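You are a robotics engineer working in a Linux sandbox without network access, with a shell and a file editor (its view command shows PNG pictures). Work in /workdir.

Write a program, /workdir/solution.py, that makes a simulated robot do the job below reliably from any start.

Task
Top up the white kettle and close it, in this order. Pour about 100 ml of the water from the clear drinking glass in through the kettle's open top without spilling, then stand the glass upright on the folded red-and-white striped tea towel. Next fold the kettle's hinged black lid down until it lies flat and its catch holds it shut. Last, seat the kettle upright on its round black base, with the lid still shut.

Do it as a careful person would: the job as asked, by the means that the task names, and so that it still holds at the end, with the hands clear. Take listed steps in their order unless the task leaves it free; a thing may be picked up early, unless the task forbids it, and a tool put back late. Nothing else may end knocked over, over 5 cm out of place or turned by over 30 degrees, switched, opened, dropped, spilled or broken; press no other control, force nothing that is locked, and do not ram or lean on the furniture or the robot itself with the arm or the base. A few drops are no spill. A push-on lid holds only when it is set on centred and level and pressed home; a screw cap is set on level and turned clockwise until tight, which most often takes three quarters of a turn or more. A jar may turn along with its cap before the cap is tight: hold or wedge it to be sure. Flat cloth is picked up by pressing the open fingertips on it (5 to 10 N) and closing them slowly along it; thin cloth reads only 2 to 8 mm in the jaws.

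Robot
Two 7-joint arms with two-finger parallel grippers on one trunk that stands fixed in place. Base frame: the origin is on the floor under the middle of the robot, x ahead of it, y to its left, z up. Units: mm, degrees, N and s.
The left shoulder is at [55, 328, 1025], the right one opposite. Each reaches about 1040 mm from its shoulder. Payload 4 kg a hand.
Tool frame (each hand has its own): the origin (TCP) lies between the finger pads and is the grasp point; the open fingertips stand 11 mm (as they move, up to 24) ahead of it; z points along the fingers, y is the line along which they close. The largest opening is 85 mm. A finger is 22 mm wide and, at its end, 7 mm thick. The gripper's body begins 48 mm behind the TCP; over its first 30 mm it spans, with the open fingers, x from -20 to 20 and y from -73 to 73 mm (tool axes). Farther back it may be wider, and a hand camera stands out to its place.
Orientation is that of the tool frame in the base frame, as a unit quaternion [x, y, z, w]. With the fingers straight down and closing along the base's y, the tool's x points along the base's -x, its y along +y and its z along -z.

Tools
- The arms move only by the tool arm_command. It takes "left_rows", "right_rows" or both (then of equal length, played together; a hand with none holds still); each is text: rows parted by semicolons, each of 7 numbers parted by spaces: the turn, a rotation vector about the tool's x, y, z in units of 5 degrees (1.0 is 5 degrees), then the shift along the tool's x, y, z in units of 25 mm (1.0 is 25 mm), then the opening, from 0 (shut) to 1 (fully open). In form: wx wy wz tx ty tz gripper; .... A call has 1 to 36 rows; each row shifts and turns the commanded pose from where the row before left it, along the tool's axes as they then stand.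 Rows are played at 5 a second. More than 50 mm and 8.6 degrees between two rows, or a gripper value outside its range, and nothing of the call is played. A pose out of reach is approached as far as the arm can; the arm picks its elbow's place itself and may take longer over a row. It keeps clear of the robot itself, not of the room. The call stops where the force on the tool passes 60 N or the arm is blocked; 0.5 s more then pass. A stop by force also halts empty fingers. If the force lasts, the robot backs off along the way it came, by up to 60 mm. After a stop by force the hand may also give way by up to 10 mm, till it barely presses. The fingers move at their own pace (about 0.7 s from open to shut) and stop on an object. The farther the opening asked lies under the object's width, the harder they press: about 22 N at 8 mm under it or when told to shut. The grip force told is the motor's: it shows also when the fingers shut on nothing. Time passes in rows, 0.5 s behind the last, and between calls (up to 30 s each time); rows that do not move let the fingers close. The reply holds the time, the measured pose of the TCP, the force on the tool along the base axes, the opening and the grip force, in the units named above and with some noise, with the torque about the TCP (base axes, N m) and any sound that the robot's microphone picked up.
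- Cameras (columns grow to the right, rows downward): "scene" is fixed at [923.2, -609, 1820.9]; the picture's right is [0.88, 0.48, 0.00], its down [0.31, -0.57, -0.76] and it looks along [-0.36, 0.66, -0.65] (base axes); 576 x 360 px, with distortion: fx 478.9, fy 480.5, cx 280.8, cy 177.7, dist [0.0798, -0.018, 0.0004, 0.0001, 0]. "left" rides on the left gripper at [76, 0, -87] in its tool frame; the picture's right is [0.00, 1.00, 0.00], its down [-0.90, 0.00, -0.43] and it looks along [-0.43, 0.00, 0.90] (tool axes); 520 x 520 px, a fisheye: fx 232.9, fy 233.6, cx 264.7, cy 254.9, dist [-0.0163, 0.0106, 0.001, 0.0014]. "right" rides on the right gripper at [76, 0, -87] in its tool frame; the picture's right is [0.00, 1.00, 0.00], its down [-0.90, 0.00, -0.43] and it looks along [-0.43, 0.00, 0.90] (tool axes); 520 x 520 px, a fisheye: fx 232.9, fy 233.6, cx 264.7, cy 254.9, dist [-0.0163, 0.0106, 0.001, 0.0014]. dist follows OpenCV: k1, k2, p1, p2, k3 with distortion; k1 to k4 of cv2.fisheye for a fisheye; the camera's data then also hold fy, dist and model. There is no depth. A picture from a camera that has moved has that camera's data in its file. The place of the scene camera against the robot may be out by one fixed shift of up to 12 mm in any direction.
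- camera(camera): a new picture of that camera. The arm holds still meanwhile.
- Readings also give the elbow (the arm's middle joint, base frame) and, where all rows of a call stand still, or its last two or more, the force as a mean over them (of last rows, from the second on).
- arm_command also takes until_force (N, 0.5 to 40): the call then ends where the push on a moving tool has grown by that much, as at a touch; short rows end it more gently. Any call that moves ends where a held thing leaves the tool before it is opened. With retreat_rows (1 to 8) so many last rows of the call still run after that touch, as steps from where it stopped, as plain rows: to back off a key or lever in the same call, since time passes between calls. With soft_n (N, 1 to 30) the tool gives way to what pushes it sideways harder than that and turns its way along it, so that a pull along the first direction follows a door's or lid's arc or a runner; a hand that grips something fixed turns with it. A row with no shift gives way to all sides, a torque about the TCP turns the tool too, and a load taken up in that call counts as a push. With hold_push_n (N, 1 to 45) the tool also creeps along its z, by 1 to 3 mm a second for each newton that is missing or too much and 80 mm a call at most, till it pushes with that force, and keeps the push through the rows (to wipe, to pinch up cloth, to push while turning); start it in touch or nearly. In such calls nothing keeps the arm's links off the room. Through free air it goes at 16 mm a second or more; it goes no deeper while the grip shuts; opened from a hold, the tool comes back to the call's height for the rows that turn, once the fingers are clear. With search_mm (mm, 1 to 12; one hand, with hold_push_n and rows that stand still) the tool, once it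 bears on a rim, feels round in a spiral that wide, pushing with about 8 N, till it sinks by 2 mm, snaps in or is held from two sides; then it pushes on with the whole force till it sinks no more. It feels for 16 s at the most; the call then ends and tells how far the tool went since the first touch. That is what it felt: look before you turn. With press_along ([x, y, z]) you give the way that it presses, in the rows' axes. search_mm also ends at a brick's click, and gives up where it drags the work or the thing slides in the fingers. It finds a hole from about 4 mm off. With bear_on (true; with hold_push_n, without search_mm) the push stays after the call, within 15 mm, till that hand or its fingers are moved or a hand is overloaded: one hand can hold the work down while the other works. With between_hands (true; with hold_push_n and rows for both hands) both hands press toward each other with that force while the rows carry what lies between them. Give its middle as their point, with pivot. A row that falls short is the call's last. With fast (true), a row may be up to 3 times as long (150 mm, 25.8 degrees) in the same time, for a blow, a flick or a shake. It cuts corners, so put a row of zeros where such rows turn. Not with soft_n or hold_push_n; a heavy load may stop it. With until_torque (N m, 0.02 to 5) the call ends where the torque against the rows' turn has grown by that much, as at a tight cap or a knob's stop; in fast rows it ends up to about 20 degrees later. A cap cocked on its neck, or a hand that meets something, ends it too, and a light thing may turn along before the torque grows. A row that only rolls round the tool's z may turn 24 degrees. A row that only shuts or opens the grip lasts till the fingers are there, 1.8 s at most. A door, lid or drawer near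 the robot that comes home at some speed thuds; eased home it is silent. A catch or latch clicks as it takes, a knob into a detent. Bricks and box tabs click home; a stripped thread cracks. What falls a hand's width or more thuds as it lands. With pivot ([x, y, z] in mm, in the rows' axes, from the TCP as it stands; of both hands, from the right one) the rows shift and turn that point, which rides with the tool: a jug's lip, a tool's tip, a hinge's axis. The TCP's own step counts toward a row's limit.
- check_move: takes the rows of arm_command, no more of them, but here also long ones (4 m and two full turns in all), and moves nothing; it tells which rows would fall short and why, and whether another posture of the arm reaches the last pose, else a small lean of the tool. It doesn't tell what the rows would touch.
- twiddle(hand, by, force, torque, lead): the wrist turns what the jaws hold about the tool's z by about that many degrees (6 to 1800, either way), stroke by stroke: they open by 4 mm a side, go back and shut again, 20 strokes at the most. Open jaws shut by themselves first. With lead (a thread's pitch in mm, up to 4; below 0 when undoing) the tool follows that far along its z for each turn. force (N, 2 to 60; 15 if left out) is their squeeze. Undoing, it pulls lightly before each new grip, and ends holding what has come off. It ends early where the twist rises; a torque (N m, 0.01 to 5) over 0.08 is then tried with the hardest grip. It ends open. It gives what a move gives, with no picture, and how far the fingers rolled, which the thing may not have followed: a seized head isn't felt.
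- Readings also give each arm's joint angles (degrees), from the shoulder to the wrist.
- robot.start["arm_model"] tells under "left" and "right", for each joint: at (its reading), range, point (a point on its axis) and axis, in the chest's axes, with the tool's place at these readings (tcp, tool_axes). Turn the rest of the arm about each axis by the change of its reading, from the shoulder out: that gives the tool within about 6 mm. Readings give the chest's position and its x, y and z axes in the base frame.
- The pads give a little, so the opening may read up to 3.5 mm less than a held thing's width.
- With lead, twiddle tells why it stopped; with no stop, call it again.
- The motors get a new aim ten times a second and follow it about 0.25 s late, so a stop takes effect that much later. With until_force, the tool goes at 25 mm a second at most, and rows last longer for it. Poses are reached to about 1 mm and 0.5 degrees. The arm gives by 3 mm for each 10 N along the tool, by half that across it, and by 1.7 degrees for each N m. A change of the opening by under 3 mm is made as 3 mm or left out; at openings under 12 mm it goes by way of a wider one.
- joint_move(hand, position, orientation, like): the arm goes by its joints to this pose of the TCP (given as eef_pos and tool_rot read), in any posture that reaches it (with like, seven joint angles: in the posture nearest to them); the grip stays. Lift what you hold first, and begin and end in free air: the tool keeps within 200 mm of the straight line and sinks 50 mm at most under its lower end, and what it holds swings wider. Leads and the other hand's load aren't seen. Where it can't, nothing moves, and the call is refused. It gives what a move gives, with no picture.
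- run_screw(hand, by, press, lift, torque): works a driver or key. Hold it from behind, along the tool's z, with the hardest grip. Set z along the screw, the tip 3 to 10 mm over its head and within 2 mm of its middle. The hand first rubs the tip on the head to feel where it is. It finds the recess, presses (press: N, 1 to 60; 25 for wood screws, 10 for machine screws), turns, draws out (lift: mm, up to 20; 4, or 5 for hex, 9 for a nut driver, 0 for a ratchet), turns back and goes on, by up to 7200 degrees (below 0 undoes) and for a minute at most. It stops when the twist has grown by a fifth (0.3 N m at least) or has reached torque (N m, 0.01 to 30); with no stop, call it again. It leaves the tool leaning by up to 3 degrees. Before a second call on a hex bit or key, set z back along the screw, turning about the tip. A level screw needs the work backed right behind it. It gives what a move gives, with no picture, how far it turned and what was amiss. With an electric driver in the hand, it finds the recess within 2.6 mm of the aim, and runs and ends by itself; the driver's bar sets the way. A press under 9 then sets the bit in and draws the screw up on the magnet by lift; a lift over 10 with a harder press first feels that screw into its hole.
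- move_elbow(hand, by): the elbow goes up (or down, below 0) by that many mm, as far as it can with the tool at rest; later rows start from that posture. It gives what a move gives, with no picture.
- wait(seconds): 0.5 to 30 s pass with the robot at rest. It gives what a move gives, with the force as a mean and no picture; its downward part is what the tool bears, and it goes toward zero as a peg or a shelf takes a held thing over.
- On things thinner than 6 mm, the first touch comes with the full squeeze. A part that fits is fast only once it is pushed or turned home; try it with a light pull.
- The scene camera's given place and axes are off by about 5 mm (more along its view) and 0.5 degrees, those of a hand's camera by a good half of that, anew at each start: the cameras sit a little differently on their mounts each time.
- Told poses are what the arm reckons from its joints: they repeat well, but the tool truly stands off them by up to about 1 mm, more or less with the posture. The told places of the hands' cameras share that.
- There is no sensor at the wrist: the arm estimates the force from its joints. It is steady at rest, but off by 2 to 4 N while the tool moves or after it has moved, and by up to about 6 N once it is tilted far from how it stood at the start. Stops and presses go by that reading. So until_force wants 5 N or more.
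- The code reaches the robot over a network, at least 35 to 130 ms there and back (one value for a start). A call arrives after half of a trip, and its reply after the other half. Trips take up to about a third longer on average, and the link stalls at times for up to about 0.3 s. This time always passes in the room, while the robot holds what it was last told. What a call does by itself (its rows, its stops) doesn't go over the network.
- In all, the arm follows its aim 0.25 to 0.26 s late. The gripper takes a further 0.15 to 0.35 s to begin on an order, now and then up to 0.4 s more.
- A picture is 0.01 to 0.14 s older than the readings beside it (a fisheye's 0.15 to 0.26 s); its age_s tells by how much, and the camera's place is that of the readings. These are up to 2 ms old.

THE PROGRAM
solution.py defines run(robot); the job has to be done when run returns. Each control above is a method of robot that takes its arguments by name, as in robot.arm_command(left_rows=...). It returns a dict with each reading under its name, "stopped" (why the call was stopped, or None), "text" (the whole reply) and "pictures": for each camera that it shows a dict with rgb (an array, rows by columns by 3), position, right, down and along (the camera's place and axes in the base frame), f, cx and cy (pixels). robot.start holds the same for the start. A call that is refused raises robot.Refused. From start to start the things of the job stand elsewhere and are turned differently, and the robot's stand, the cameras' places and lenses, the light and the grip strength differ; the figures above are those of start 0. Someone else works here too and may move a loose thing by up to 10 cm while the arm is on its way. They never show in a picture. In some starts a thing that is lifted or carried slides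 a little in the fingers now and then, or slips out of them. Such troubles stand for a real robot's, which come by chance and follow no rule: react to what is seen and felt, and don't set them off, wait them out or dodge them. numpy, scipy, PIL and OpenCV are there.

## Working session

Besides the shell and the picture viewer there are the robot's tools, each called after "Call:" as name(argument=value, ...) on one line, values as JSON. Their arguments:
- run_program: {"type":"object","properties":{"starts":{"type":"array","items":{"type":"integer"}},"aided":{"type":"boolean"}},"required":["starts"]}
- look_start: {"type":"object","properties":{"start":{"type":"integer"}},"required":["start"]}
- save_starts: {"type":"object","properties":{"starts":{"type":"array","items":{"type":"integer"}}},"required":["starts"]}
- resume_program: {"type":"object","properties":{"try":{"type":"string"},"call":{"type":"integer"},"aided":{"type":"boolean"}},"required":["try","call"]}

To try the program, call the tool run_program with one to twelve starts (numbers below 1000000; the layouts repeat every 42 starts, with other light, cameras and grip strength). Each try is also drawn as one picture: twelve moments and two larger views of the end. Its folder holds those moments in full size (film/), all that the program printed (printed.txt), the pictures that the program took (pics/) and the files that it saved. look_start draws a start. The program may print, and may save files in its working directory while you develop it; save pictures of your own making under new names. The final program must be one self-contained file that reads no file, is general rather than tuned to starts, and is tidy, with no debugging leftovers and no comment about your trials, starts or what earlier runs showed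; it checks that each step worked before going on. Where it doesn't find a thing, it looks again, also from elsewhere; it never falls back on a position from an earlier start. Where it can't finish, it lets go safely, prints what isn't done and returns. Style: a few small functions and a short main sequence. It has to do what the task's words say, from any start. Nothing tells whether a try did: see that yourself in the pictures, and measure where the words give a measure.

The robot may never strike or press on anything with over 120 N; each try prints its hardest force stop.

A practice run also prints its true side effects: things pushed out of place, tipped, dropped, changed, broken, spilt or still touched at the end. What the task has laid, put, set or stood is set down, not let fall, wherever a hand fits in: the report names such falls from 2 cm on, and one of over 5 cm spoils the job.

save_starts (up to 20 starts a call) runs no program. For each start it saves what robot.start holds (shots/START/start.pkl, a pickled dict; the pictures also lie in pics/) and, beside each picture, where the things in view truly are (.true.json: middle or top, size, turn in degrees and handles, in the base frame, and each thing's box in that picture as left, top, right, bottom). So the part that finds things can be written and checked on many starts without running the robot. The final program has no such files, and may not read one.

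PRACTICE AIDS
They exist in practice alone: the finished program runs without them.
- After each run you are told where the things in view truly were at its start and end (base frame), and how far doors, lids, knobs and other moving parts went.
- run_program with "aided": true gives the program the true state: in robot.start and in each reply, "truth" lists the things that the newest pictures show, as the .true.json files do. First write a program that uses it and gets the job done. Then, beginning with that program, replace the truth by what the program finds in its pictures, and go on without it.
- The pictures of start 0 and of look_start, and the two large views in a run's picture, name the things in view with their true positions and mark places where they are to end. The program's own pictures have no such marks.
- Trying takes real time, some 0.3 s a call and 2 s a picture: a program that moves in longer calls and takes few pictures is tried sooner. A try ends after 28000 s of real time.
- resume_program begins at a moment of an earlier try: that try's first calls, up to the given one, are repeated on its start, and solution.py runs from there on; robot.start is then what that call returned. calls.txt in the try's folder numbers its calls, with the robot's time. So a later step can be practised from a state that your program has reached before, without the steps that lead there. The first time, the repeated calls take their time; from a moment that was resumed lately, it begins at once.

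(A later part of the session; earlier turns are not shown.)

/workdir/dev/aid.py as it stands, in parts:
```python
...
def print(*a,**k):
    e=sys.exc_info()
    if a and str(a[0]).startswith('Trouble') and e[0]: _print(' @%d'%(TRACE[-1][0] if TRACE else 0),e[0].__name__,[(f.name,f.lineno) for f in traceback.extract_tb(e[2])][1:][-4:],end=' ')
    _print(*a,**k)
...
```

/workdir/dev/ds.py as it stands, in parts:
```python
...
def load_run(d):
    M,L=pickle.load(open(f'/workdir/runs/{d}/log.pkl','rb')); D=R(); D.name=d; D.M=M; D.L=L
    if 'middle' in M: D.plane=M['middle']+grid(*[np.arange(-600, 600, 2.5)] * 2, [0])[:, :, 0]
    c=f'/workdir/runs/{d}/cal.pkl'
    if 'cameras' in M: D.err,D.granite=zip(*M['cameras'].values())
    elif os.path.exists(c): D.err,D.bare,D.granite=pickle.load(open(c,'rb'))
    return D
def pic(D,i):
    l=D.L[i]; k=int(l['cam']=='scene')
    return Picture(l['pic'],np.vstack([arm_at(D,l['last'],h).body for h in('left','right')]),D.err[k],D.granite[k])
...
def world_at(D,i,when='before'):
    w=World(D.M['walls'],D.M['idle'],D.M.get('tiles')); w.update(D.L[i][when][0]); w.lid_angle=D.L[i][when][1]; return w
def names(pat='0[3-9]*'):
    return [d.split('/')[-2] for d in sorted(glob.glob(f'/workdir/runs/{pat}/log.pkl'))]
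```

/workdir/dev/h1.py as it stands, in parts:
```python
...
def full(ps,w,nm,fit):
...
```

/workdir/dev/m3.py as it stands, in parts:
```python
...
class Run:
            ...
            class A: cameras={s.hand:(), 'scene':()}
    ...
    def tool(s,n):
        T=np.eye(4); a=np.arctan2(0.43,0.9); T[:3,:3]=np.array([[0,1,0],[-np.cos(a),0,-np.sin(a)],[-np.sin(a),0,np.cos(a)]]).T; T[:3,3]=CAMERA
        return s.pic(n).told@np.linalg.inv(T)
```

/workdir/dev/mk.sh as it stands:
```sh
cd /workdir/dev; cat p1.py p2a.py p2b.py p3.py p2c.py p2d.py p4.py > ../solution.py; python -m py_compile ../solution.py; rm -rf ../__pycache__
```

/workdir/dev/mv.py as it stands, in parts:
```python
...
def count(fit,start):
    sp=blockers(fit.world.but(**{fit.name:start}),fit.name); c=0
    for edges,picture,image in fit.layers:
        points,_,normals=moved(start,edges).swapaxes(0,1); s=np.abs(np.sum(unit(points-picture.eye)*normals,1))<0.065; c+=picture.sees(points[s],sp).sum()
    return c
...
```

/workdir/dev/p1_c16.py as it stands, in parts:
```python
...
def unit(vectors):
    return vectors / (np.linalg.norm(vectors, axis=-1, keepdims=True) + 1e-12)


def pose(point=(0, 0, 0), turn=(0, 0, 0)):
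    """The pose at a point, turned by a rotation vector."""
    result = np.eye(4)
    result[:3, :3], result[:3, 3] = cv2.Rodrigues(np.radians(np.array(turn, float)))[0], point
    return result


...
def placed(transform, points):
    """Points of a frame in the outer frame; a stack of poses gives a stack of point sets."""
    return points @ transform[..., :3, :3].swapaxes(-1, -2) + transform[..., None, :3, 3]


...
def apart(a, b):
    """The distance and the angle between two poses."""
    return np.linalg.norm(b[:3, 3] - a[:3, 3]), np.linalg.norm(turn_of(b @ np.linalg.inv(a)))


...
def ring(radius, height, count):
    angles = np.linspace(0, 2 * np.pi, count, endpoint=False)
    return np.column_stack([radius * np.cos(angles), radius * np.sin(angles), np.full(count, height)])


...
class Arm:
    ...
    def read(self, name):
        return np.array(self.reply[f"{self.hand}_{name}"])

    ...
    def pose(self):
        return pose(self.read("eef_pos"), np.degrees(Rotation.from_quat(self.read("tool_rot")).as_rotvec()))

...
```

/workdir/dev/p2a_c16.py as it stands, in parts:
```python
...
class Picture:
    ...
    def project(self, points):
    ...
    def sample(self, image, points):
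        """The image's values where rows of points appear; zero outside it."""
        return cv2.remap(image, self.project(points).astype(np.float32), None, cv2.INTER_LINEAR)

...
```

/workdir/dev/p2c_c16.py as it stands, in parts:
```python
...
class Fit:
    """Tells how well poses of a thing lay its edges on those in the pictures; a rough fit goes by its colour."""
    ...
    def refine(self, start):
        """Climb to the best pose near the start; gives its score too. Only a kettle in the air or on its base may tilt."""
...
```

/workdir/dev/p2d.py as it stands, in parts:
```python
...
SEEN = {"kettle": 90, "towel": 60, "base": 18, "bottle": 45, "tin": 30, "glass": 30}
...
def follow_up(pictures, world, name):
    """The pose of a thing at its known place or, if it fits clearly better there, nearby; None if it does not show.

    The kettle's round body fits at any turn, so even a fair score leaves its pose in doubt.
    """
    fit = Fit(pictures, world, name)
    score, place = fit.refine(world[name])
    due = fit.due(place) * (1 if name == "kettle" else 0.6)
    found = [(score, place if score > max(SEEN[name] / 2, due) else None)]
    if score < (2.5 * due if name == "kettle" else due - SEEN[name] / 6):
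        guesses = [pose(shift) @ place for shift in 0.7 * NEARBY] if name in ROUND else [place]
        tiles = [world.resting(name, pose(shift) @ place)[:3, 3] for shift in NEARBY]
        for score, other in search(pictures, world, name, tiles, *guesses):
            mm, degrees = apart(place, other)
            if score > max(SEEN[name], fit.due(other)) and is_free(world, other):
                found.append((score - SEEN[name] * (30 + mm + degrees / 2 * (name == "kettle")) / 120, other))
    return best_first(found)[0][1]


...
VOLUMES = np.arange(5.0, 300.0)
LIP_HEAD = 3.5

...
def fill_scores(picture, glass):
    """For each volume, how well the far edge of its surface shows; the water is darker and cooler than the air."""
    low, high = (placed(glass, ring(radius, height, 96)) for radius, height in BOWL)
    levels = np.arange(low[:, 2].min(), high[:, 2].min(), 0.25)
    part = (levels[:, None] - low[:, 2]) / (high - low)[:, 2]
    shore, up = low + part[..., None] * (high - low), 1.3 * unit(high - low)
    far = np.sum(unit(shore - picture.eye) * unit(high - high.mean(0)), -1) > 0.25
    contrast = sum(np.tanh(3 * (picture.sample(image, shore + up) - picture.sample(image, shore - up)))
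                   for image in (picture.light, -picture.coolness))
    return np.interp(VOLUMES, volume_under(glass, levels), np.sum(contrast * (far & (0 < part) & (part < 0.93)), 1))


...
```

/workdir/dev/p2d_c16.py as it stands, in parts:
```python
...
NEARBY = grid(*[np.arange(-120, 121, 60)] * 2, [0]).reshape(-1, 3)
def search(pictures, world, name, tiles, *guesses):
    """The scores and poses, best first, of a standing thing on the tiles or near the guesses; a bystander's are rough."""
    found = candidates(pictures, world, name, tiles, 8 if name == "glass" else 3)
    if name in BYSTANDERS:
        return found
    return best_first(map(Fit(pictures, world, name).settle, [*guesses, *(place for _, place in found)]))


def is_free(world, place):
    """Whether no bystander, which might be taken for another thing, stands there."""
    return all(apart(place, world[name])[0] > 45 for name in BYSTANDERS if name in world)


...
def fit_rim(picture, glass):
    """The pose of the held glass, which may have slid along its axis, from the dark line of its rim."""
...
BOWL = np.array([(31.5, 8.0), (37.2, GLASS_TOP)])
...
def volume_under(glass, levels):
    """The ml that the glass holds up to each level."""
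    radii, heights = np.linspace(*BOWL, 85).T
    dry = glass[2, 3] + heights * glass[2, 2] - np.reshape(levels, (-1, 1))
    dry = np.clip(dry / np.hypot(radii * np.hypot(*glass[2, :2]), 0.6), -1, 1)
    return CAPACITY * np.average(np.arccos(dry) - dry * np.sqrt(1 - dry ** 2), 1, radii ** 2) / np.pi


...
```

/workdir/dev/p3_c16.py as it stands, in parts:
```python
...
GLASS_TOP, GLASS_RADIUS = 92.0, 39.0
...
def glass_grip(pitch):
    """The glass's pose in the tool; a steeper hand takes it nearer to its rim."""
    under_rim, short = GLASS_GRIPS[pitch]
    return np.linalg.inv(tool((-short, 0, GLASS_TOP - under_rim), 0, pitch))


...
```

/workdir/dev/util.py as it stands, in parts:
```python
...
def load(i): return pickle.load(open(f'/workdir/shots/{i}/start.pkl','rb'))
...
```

```bash
cd /workdir/dev; cat > m9.py <<'E'
exec(open('ds.py').read())
from multiprocessing import Pool
cv2.setNumThreads(1)
def one(d):
    D=load_run(d); out=[]
    for i,l in enumerate(D.L):
        if l['cam']=='scene' or 'before' not in l or 'base' not in l['before'][0] or 'kettle' not in l['before'][0]: continue
        w=world_at(D,i,'after')
        if not (w.over_base or l['name']=='base'): continue
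        P=[pic(D,i),pic(D,i+1)]; f=Fit(P,w,'base'); place=w['base']; s,r=f.refine(place); best=(0,1,0)
        if s<40:
            guesses=[pose(shift)@place for shift in 0.7*NEARBY]; tiles=[(pose(shift)@place)[:3,3] for shift in NEARBY]
            for sc,o in search(P,w,'base',tiles,*guesses):
                if apart(o,place)[0]>20 and is_free(w,o): best=(sc,f.due(o),apart(o,place)[0]); break
        out.append((d,i,bool(l['load']),w.over_base,w['kettle'][2,3]-910,l['name']=='base',s,f.due(r),*best))
    return out
ds=[d for d in names('0[5-8]*') if d[:3] in('080','081','082','083','084','087')]
with Pool(2) as p: R_=sum(p.map(one,ds,1),[])
pickle.dump(R_,open('m9.pkl','wb'))
E
time python m9.py; cat > m9b.py <<'E'
import pickle,numpy as np
np.set_printoptions(precision=2,suppress=True,linewidth=200)
R=pickle.load(open('m9.pkl','rb')); A=np.array([r[2:] for r in R],float)
held,over,z,tg,s,due,fs,fd,fm=A.T; q=[0,2,10,25,50,90,100]
for nm,m in(('free',over==0),('aloft',(over==1)&(z>50)),('low held',(over==1)&(z<50)&(held==1)),('standing',(over==1)&(held==0))):
    print(nm,m.sum(),'true score',np.percentile(s[m],q),'ratio',np.percentile((s/np.maximum(due,1))[m],q))
    k=m&(fs>0)
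    if k.any(): print('   false',k.sum(),np.percentile(fs[k],q),'ratio',np.percentile((fs/np.maximum(fd,1))[k],q))
for r in sorted(R,key=lambda r:-min(r[8]/18,r[8]/max(r[9],1)))[:15]: print(r[0],r[1],r[2],np.array(r[4:],float))
E
python m9b.py
```

```text
free 76 true score [ 32.99  40.96  74.23  98.55 116.28 138.66 154.21] ratio [1.33 1.68 1.98 2.2  2.45 2.79 3.08]
   false 2 [40.24 40.48 41.44 43.24 46.24 51.03 52.23] ratio [1.27 1.28 1.34 1.44 1.62 1.91 1.98]
aloft 70 true score [14.76 20.52 28.45 32.54 47.43 59.14 72.04] ratio [1.67 2.09 2.42 2.55 2.75 3.1  3.5 ]
   false 27 [ 4.72  5.5   6.94 12.42 18.65 28.13 32.36] ratio [0.28 0.3  0.42 0.75 1.13 1.72 3.08]
low held 167 true score [ 0.    1.25 13.28 22.09 43.84 65.74 80.58] ratio [0.   0.44 1.45 2.16 2.72 3.41 3.96]
   false 79 [ 7.88 10.68 12.5  15.67 20.38 27.93 43.66] ratio [0.5  0.54 0.76 1.1  1.3  1.83 3.04]
standing 234 true score [ 11.71  20.77  31.53  58.51  81.86 107.37 125.67] ratio [1.07 1.59 2.1  2.47 2.83 3.33 3.88]
   false 33 [11.9  12.77 14.45 17.12 21.18 25.94 28.71] ratio [0.47 0.56 0.74 0.93 1.18 2.12 3.59]
082_start21008 38 False [  0.     1.    32.99  19.8   52.23  26.4  113.63]
084_start25241 68 True [ 31.52   1.    36.29  15.24  43.66  22.44 111.8 ]
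083_start21019 74 True [17.83  0.   31.63 18.48 33.28 17.4  33.53]
082_start21003 56 True [100.67   1.    34.04  13.8   31.67  15.72  22.14]
081_start21038 76 True [98.62  1.   36.8  15.36 32.36 18.48 24.62]
080_start20040 68 True [31.05  1.   39.4  13.08 31.21 17.16 30.89]
084_start25241 66 True [100.79   1.    30.33  10.2   32.07  18.84 164.73]
084_start25241 70 True [ 29.66   1.    32.51  11.28  37.75  23.04 126.9 ]
081_start21040 58 True [16.52  0.   25.03 16.08 27.94 17.04 28.9 ]
084_start25241 72 True [ 21.48   0.    27.32  12.    35.68  23.04 126.83]
081_start21018 50 True [15.18  0.   38.67 16.56 29.16 19.2  72.18]
080_start20091 50 True [ 28.28   1.    24.89   8.64  27.22  17.16 101.6 ]
080_start20091 52 True [17.    0.   18.68  9.12 26.61 13.8  81.06]
080_start20028 96 False [ 19.19   0.    25.08  19.08  28.71  19.44 136.4 ]
080_start20028 74 True [ 35.55   1.    14.87   7.8   26.51  17.76 149.46]
real	1m18.765s
user	2m30.599s
sys	0m1.456s
```

```bash
cd /workdir/dev; cat > m10.py <<'E'
# gauge dataset from every run's pictures
exec(open('m3.py').read())
from multiprocessing import Pool
cv2.setNumThreads(1)
def one(r):
    try:
        R=Run(r); T=[R.tool(n) for n in R.ns[:45]]; roll=np.array([abs(np.degrees(np.arcsin(t[2,1]))) for t in T])
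        for i in range(6,len(T)-6):
            if np.abs(roll[i:i+7]-np.array([0,15,30,30,10,20,30])*0.95).max()<4.5: break
        else: return None
        pitch=30 if -T[i][2,2]>0.4 else 15; G=glass_grip(pitch); out=[]
        first=i-1
        while first>i-4 and roll[first-1]<3 and abs(T[first-1][2,2]-T[i][2,2])<0.04 and (T[first-1]@G)[2,3]>935: first-=1
        for j in range(first,i+7):
            p=R.pic(R.ns[j]); g=fit_rim(p,T[j]@G); out.append((R.ns[j],j>=i+3,g))
        return r,pitch,out
    except Exception as e: return None
rs=[d.split('/')[-1] for d in sorted(glob.glob('/workdir/runs/0[5-9]*_start*')) if int(d.split('/')[-1][:3])>=53]
with Pool(2) as p: S=[s for s in p.map(one,rs,1) if s]
print(len(rs),len(S)); pickle.dump(S,open('m10.pkl','wb'))
E
time python m10.py
```

```text
234 201
real	5m31.711s
user	10m2.677s
sys	0m27.834s
```

```bash
cd /workdir/dev; cat > m11.py <<'E'
# sample the colours on the glass's far wall, by level and angle, for all gauge pictures
exec(open('m3.py').read())
from multiprocessing import Pool
cv2.setNumThreads(1)
S=pickle.load(open('m10.pkl','rb'))
def feats(picture,glass):
    low,high=(placed(glass,ring(r,h,96)) for r,h in BOWL)
    levels=np.arange(low[:,2].min(),high[:,2].min(),0.25)
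    part=(levels[:,None]-low[:,2])/(high-low)[:,2]
    shore,up=low+part[...,None]*(high-low),unit(high-low)
    far=np.sum(unit(shore-picture.eye)*unit(high-high.mean(0)),-1)
    keep=(far>0.25).any(0); shore,up,far,part=shore[:,keep],up[keep],far[:,keep],part[:,keep]
    rim=cKDTree(picture.project(placed(glass,ring(38.3,GLASS_TOP,400)))).query(picture.project(shore))[0]
    img=np.dstack([picture.light,picture.coolness,picture.colour[...,2]-picture.colour[...,0]])
    val=np.stack([picture.sample(img,shore+k*up) for k in(-2.6,-1.3,0,1.3,2.6)],-2)
    return dict(vol=volume_under(glass,levels),ok=(far>0.25)&(0<part)&(part<0.93),rim=rim.astype(np.float16),val=val.astype(np.float16),far=far.astype(np.float16))
def one(s):
    R=Run(s[0]); return s[0],s[1],[(n,after,feats(R.pic(n),g)) for n,after,g in s[2]]
with Pool(2) as p: F=p.map(one,S,1)
pickle.dump(F,open('/tmp/m11.pkl','wb'))
E
time python m11.py; ls -la /tmp/m11.pkl; free -g | head -2
cat > m12.py <<'E'
import pickle,numpy as np
np.set_printoptions(precision=1,suppress=True,linewidth=200)
F=pickle.load(open('/tmp/m11.pkl','rb')); V=np.arange(5.,300.)
def old(f):
    v=f['val'].astype(np.float32); d=v[:,:,3]-v[:,:,1]
    return np.sum((np.tanh(3*d[...,0])+np.tanh(-3*d[...,1]))*f['ok'],1)
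def curves(fn,pics): return [sum(np.interp(V,f['vol'],fn(f)) for n,a,f in pics if a==k) for k in(False,True)]
TR={}
for r,p,pics in F:
    b,a=curves(old,pics); v0=V[b.argmax()]; TR[r]=(v0,max(v0-100,15)+3)
def test(fn,show=0):
    M=[]
    for r,p,pics in F:
        row=[]
        for c,t,prior in zip(curves(fn,pics),TR[r],(0,1)):
            near=np.abs(V-t)<9; farr=np.abs(V-t)>20; 
            row+=[c[near].max(),c[farr].max(),V[near][c[near].argmax()]-t,V[farr][c[farr].argmax()]-t]
        M.append(row)
    M=np.array(M); q=[0,1,5,25,50]
    print(fn.__name__,'before: ratio',np.percentile(10*(1-M[:,1]/M[:,0]),q),'bias %.1f sd %.1f'%(M[:,2].mean(),M[:,2].std()),'| after: ratio',np.percentile(10*(1-M[:,5]/np.maximum(M[:,4],5)),q),'bias %.1f sd %.1f'%(M[:,6].mean(),M[:,6].std()),'peak',np.median(M[:,[0,4]],0))
    if show:
        for k in(0,4):
            for i in np.argsort(-M[:,k+1]/np.maximum(M[:,k],5))[:show]: print('  ',F[i][0],F[i][1],TR[F[i][0]],M[i,k:k+4])
    return M
if __name__=='__main__':
    print(np.percentile([t[0] for t in TR.values()],[0,1,5,25,50,75,95,99,100])); test(old,7)
E
python m12.py
```

```text
-rw-r--r-- 1 agent agent 1196413925 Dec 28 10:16 /tmp/m11.pkl
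               total        used        free      shared  buff/cache   available
Mem:               3           0           2           0           1           3
[143. 146. 148. 161. 171. 186. 201. 204. 204.]
old before: ratio [2.8 4.7 6.6 8.1 8.5] bias 0.0 sd 0.0 | after: ratio [-79.8 -57.3  -6.2   6.8   7.9] bias -1.9 sd 3.2 peak [194.  108.9]
   090_start37839 15 (np.float64(167.0), np.float64(70.0)) [69.2 49.6  0.  21. ]
   068_start12606 15 (np.float64(143.0), np.float64(46.0)) [ 79.8  42.5   0.  -90. ]
   068_start12608 15 (np.float64(158.0), np.float64(61.0)) [  70.8   37.3    0.  -102. ]
   090_start37806 15 (np.float64(167.0), np.float64(70.0)) [  92.4   45.3    0.  -104. ]
   081_start21039 15 (np.float64(148.0), np.float64(51.0)) [ 81.2  36.6   0.  142. ]
   080_start20040 15 (np.float64(154.0), np.float64(57.0)) [ 93.2  38.3   0.  -96. ]
   067_start8439 15 (np.float64(160.0), np.float64(63.0)) [85.3 33.9  0.  96. ]
   090_start37806 15 (np.float64(167.0), np.float64(70.0)) [-17.9  44.9  -8.  -54. ]
   080_start20040 15 (np.float64(154.0), np.float64(57.0)) [ -7.4  34.1  -5.  126. ]
   086_start29406 15 (np.float64(166.0), np.float64(69.0)) [  2.1  33.7  -6.  109. ]
   062_start8406 15 (np.float64(152.0), np.float64(55.0)) [  6.4  37.3  -1.  134. ]
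   068_start12606 15 (np.float64(143.0), np.float64(46.0)) [  6.6  33.2  -3.  -30. ]
   053_start6306 15 (np.float64(186.0), np.float64(89.0)) [13.  39.3 -8.  88. ]
   085_start29406 15 (np.float64(166.0), np.float64(69.0)) [ 14.   38.4  -5.  105. ]
real	0m53.387s
user	1m35.096s
sys	0m6.918s
```

```bash
cd /workdir/dev; cat > m13.py <<'E'
exec(open('m12.py').read().split("if __name__")[0])
def parts(f):
    v=f['val'].astype(np.float32); return v,f['ok']&(f['rim']>3.5)
def mk(name,g):
    def fn(f):
        v,ok=parts(f); return np.sum(g(v)*ok,1)
    fn.__name__=name; return fn
t=np.tanh
L=lambda v,a=3,b=1:v[:,:,a,0]-v[:,:,b,0]
C=lambda v,a=3,b=1:v[:,:,b,1]-v[:,:,a,1]
B=lambda v,a=3,b=1:v[:,:,b,2]-v[:,:,a,2]
test(mk('masked',lambda v:t(3*L(v))+t(3*C(v))))
test(mk('cool',lambda v:t(3*C(v))))
test(mk('cool6',lambda v:t(6*C(v))))
test(mk('b-r',lambda v:t(9*B(v))))
test(mk('cool+abs',lambda v:t(3*C(v))+np.abs(t(3*L(v)))))
test(mk('cool+.5abs',lambda v:t(3*C(v))+.5*np.abs(t(3*L(v)))))
test(mk('cool+pos',lambda v:t(3*C(v))+np.maximum(t(3*L(v)),0)))
test(mk('cool+signed by bg',lambda v:t(3*C(v))+t(3*L(v))*t(4*(v[:,:,4,0]-np.median(v[:,:,:,0])+0.15))))
# mean profiles at the true shore, by how dark the background is
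rows=[]
for r,p,pics in F:
    for n,a,f in pics:
        i=np.abs(f['vol']-(TR[r][1]-2 if a else TR[r][0])).argmin(); v,ok=parts(f); m=np.median(v[...,0])
        rows.append(np.c_[v[i][ok[i]].reshape(-1,15),np.full(ok[i].sum(),a)])
rows=np.vstack(rows); bg=rows[:,12]; np.set_printoptions(precision=2)
for lo,hi in((0,4.2),(4.2,4.5),(4.5,4.8),(4.8,5.1),(5.1,9)):
    k=(lo<bg)&(bg<=hi); m=rows[k,:15].reshape(-1,5,3); m=m-m[:,4:5]; print(lo,k.sum(),np.median(m,0).T.tolist().__repr__()[:0],np.median(m,0).T.round(2).tolist().__len__() and np.median(m,0).T[:2].ravel())
E
time python m13.py
```

```text
masked before: ratio [3.5 5.1 6.5 8.1 8.6] bias 0.0 sd 0.4 | after: ratio [-61.4 -57.4  -5.7   7.    8. ] bias -1.9 sd 3.2 peak [192.4 106.4]
cool before: ratio [6.9 7.7 8.3 8.8 9.1] bias 1.9 sd 1.3 | after: ratio [-40.   -6.   -0.3   5.2   7.3] bias 0.9 sd 3.5 peak [102.1  42.5]
cool6 before: ratio [7.5 7.8 8.4 8.9 9.1] bias 2.0 sd 1.3 | after: ratio [-61.5   0.5   3.2   6.3   7.7] bias 0.8 sd 3.4 peak [166.1  72.7]
b-r before: ratio [7.5 8.1 8.7 9.  9.2] bias 1.2 sd 1.3 | after: ratio [-39.5  -0.4   3.5   6.5   7.7] bias 0.3 sd 3.6 peak [121.3  51.9]
cool+abs before: ratio [5.7 5.9 6.3 7.  7.3] bias 1.7 sd 1.5 | after: ratio [1.9 2.5 3.8 5.8 6.8] bias 0.0 sd 3.3 peak [276.1 138.1]
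cool+.5abs before: ratio [6.3 6.7 7.  7.6 7.9] bias 1.7 sd 1.4 | after: ratio [1.3 1.7 3.3 5.7 7.1] bias 0.2 sd 3.3 peak [191.5  91.2]
cool+pos before: ratio [5.2 6.1 6.6 7.6 7.9] bias 0.9 sd 1.1 | after: ratio [-15.   -7.2   2.6   6.3   7.4] bias -1.0 sd 3.2 peak [229.8 120.6]
cool+signed by bg before: ratio [7.1 7.1 7.7 8.2 8.5] bias 1.5 sd 1.3 | after: ratio [3.1 3.6 4.6 6.8 7.5] bias -0.1 sd 3.3 peak [237.5 114.7]
0 1268  [0.56 0.52 0.44 0.16 0.   0.11 0.11 0.08 0.03 0.  ]
4.2 10071  [0.36 0.32 0.28 0.1  0.   0.17 0.18 0.12 0.05 0.  ]
4.5 20634  [0.09 0.08 0.1  0.05 0.   0.23 0.22 0.15 0.06 0.  ]
4.8 22507  [-0.17 -0.16 -0.08 -0.01  0.    0.17  0.16  0.11  0.04  0.  ]
5.1 38175  [-0.52 -0.49 -0.23 -0.02  0.    0.14  0.12  0.08  0.03  0.  ]
real	0m14.749s
user	0m14.221s
sys	0m0.601s
```

```bash
cd /workdir/dev; cat > m14.py <<'E'
exec(open('m13.py').read().split("test(mk('masked'")[0])
for r,p,pics in F:
    c=pickle.load(open(f'/workdir/runs/{r}/cal2.pkl','rb')); g=float(np.mean(list(c.values())[0][1]))
    for n,a,f in pics: f['g']=g
def mk2(off,wl,kc,mask,kl=3):
    def fn(f):
        v=f['val'].astype(np.float32); ok=f['ok']&(f['rim']>mask); e=np.abs(v[...,0]-f['g']-off)
        return np.sum((wl*t(kl*(e[:,:,3]-e[:,:,1]))+t(kc*C(v)))*ok,1)
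    fn.__name__=f'off{off} wl{wl} kc{kc} mask{mask} kl{kl}'; return fn
for a in((-0.1,1,3,0),(0,1,3,0),(0.1,1,3,0),(0.2,1,3,0),(0,1,6,0),(0.1,1,6,0),(0.1,1,6,3.5),(0,1,6,3.5),(0,1,6,0,6),(0.1,1,6,0,6),(0.1,0.5,6,0),(0.1,1,10,0)): test(mk2(*a))
E
time python m14.py
```

```text
off-0.1 wl1 kc3 mask0 kl3 before: ratio [4.7 6.  7.5 8.3 8.7] bias 0.8 sd 1.0 | after: ratio [-39.1  -3.1   2.1   7.2   8. ] bias -1.2 sd 3.3 peak [203.9 111.3]
off0 wl1 kc3 mask0 kl3 before: ratio [7.2 7.3 7.8 8.5 8.8] bias 1.3 sd 1.2 | after: ratio [-1.8  0.5  5.4  7.4  8.1] bias -0.6 sd 3.2 peak [216.7 112.2]
off0.1 wl1 kc3 mask0 kl3 before: ratio [7.3 7.8 8.2 8.7 8.9] bias 2.2 sd 1.5 | after: ratio [2.6 4.2 5.7 7.5 8.1] bias 0.4 sd 3.2 peak [224.6 109.6]
off0.2 wl1 kc3 mask0 kl3 before: ratio [6.7 7.3 8.  8.8 9.1] bias 3.2 sd 1.4 | after: ratio [3.5 3.8 5.6 7.3 8.1] bias 1.7 sd 3.2 peak [214.5 103.2]
off0 wl1 kc6 mask0 kl3 before: ratio [7.2 7.9 8.2 8.7 8.9] bias 1.4 sd 1.2 | after: ratio [2.1 4.  6.  7.8 8.3] bias -0.5 sd 3.1 peak [279.1 142.2]
off0.1 wl1 kc6 mask0 kl3 before: ratio [7.6 7.9 8.4 8.9 9. ] bias 2.2 sd 1.4 | after: ratio [3.8 4.8 6.1 7.8 8.3] bias 0.4 sd 3.1 peak [289.5 139.8]
off0.1 wl1 kc6 mask3.5 kl3 before: ratio [7.9 8.1 8.6 8.9 9.1] bias 2.2 sd 1.4 | after: ratio [3.7 4.4 6.  7.8 8.3] bias 0.5 sd 3.2 peak [288.7 136.4]
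off0 wl1 kc6 mask3.5 kl3 before: ratio [7.3 7.9 8.3 8.8 9. ] bias 1.4 sd 1.2 | after: ratio [1.3 2.5 5.9 7.7 8.2] bias -0.4 sd 3.2 peak [279.3 140.4]
off0 wl1 kc6 mask0 kl6 before: ratio [6.9 7.2 7.7 8.4 8.7] bias 1.6 sd 1.2 | after: ratio [1.2 2.4 5.7 7.5 8. ] bias -0.7 sd 3.3 peak [307.7 159.6]
off0.1 wl1 kc6 mask0 kl6 before: ratio [7.5 7.9 8.1 8.6 8.9] bias 2.4 sd 1.5 | after: ratio [3.1 4.7 6.  7.6 8.1] bias 0.3 sd 3.2 peak [323.2 160. ]
off0.1 wl0.5 kc6 mask0 kl3 before: ratio [7.8 8.  8.5 8.9 9.1] bias 2.2 sd 1.3 | after: ratio [2.6 3.5 5.9 7.5 8.1] bias 0.5 sd 3.1 peak [229.6 109.3]
off0.1 wl1 kc10 mask0 kl3 before: ratio [7.7 7.7 8.4 8.8 9. ] bias 2.4 sd 1.4 | after: ratio [4.5 5.2 6.3 7.9 8.4] bias 0.4 sd 3.1 peak [329.4 165.4]
real	0m16.080s
user	0m15.732s
sys	0m0.448s
```

```bash
cd /workdir/dev; rm /tmp/m11.pkl; cat ed.py; grep -n "def fill_scores\|def follow_up\|LIP_HEAD =" p*.py | grep -v _c1; python - <<'E'
import re
def sub(f,a,b):
    s=open(f).read(); assert s.count(a)==1,(f,a,s.count(a)); open(f,'w').write(s.replace(a,b))
sub('p2d.py','''the water is darker and cooler than the air."""''','''the water is cooler than the air, and of a middle grey."""''')
sub('p2d.py','''    contrast = sum(np.tanh(3 * (picture.sample(image, shore + up) - picture.sample(image, shore - up)))
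                   for image in (picture.light, -picture.coolness))
''','''    off_grey = np.abs(picture.light - np.mean(picture.granite) - 0.1)
    contrast = sum(np.tanh(picture.sample(image, shore + up) - picture.sample(image, shore - up))
                   for image in (3 * off_grey, -8 * picture.coolness))
''')
sub('p2d.py','LIP_HEAD = 3.5','LIP_HEAD = 4.0')
sub('p2d.py','''    The kettle's round body fits at any turn, so even a fair score leaves its pose in doubt.
''','''    The kettle's round body fits at any turn, so even a fair score leaves its pose in doubt. The base's faint edge
    can fit on shadows, so it has to show more plainly at a new place.
''')
sub('p2d.py','''            if score > max(SEEN[name], fit.due(other)) and is_free(world, other):''','''            if score > max(SEEN[name], fit.due(other) * (1.5 if name == "base" else 1)) and is_free(world, other):''')
E
sh mk.sh; diff ../solution.py final_088.py
cat > m15.py <<'E'
exec(open('m3.py').read())
from multiprocessing import Pool
cv2.setNumThreads(1)
S=pickle.load(open('m10.pkl','rb'))
def one(s):
    R=Run(s[0]); c=[sum(fill_scores(R.pic(n),g) for n,a,g in s[2] if a==k) for k in(False,True)]
    v0=VOLUMES[c[0].argmax()]; v1=VOLUMES[c[1].argmax()]
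    return v0,v0-v1,*[1-x[np.abs(VOLUMES-v)>20].max()/x.max() for x,v in zip(c,(v0,v1))]
with Pool(2) as p: A=np.array(p.map(one,S,1))
np.set_printoptions(precision=2); print(np.percentile(A,[0,1,5,50,95,99,100],axis=0).T)
for i in np.argsort(-np.abs(A[:,1]-99))[:6]: print(S[i][0],A[i])
print([a for s,a in zip(S,A) if '37806' in s[0]])
E
python m15.py; python m6.py | sed -n 7,11p
```

```text
def sub(f,*pairs):
    s=open(f).read()
    for a,b in zip(pairs[::2],pairs[1::2]):
        assert s.count(a)==1,(f,s.count(a),a); s=s.replace(a,b)
    open(f,'w').write(s)
def cut(f,a,b,new):
    s=open(f).read(); i=s.index(a); j=s.index(b,i+1) if b else len(s); open(f,'w').write(s[:i]+new+s[j:])
p2d.py:34:def follow_up(pictures, world, name):
p2d.py:102:LIP_HEAD = 3.5
p2d.py:121:def fill_scores(picture, glass):
1106,1107c1106
<     The kettle's round body fits at any turn, so even a fair score leaves its pose in doubt. The base's faint edge
<     can fit on shadows, so it has to show more plainly at a new place.
---
>     The kettle's round body fits at any turn, so even a fair score leaves its pose in doubt.
1118c1117
<             if score > max(SEEN[name], fit.due(other) * (1.5 if name == "base" else 1)) and is_free(world, other):
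---
>             if score > max(SEEN[name], fit.due(other)) and is_free(world, other):
1172c1171
< LIP_HEAD = 4.0
---
> LIP_HEAD = 3.5
1192c1191
<     """For each volume, how well the far edge of its surface shows; the water is cooler than the air, and of a middle grey."""
---
>     """For each volume, how well the far edge of its surface shows; the water is darker and cooler than the air."""
1198,1200c1197,1198
<     off_grey = np.abs(picture.light - np.mean(picture.granite) - 0.1)
<     contrast = sum(np.tanh(picture.sample(image, shore + up) - picture.sample(image, shore - up))
<                    for image in (3 * off_grey, -8 * picture.coolness))
---
>     contrast = sum(np.tanh(3 * (picture.sample(image, shore + up) - picture.sample(image, shore - up)))
>                    for image in (picture.light, -picture.coolness))
[[147.   148.   151.   173.   204.   205.   207.  ]
 [ 89.    92.    94.    99.   104.   106.   109.  ]
 [  0.77   0.82   0.85   0.91   0.94   0.95   0.96]
 [  0.43   0.5    0.63   0.84   0.93   0.95   0.96]]
070_start12627 [199.   109.     0.93   0.95]
085_start29404 [180.    89.     0.91   0.61]
083_start21020 [167.    90.     0.87   0.74]
053_start6306 [192.   106.     0.93   0.84]
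080_start20019 [194.   106.     0.95   0.96]
083_start21002 [185.    92.     0.86   0.85]
[array([173.  ,  98.  ,   0.86,   0.75])]
309   kettle [-19.7 -15.6  14.6] tilt 4 yaw -69 | at truth 12 due 7 refine 12 [0. 0.] follow [0. 0.]
313   kettle [-19.6 -15.6  15.1] tilt 4 yaw -69 | at truth 8 due 7 refine 4 [ -0.5 -26. ] follow None
316   kettle [-19.6 -15.6  15.1] tilt 4 yaw -69 | at truth 8 due 7 refine -2 [ 13.5 -30.5] follow None
321   kettle [-19.6 -15.6  15.1] tilt 4 yaw -69 | at truth 9 due 7 refine -3 [ 13.5 -31. ] follow None
331   kettle [-17.6 -13.   18. ] tilt 2 yaw -70 | at truth -2 due 4 refine -3 [2. 0.] follow None
```

```bash
cd /workdir/dev; cp ../solution.py final_091.py
```

```text
(no output)
```

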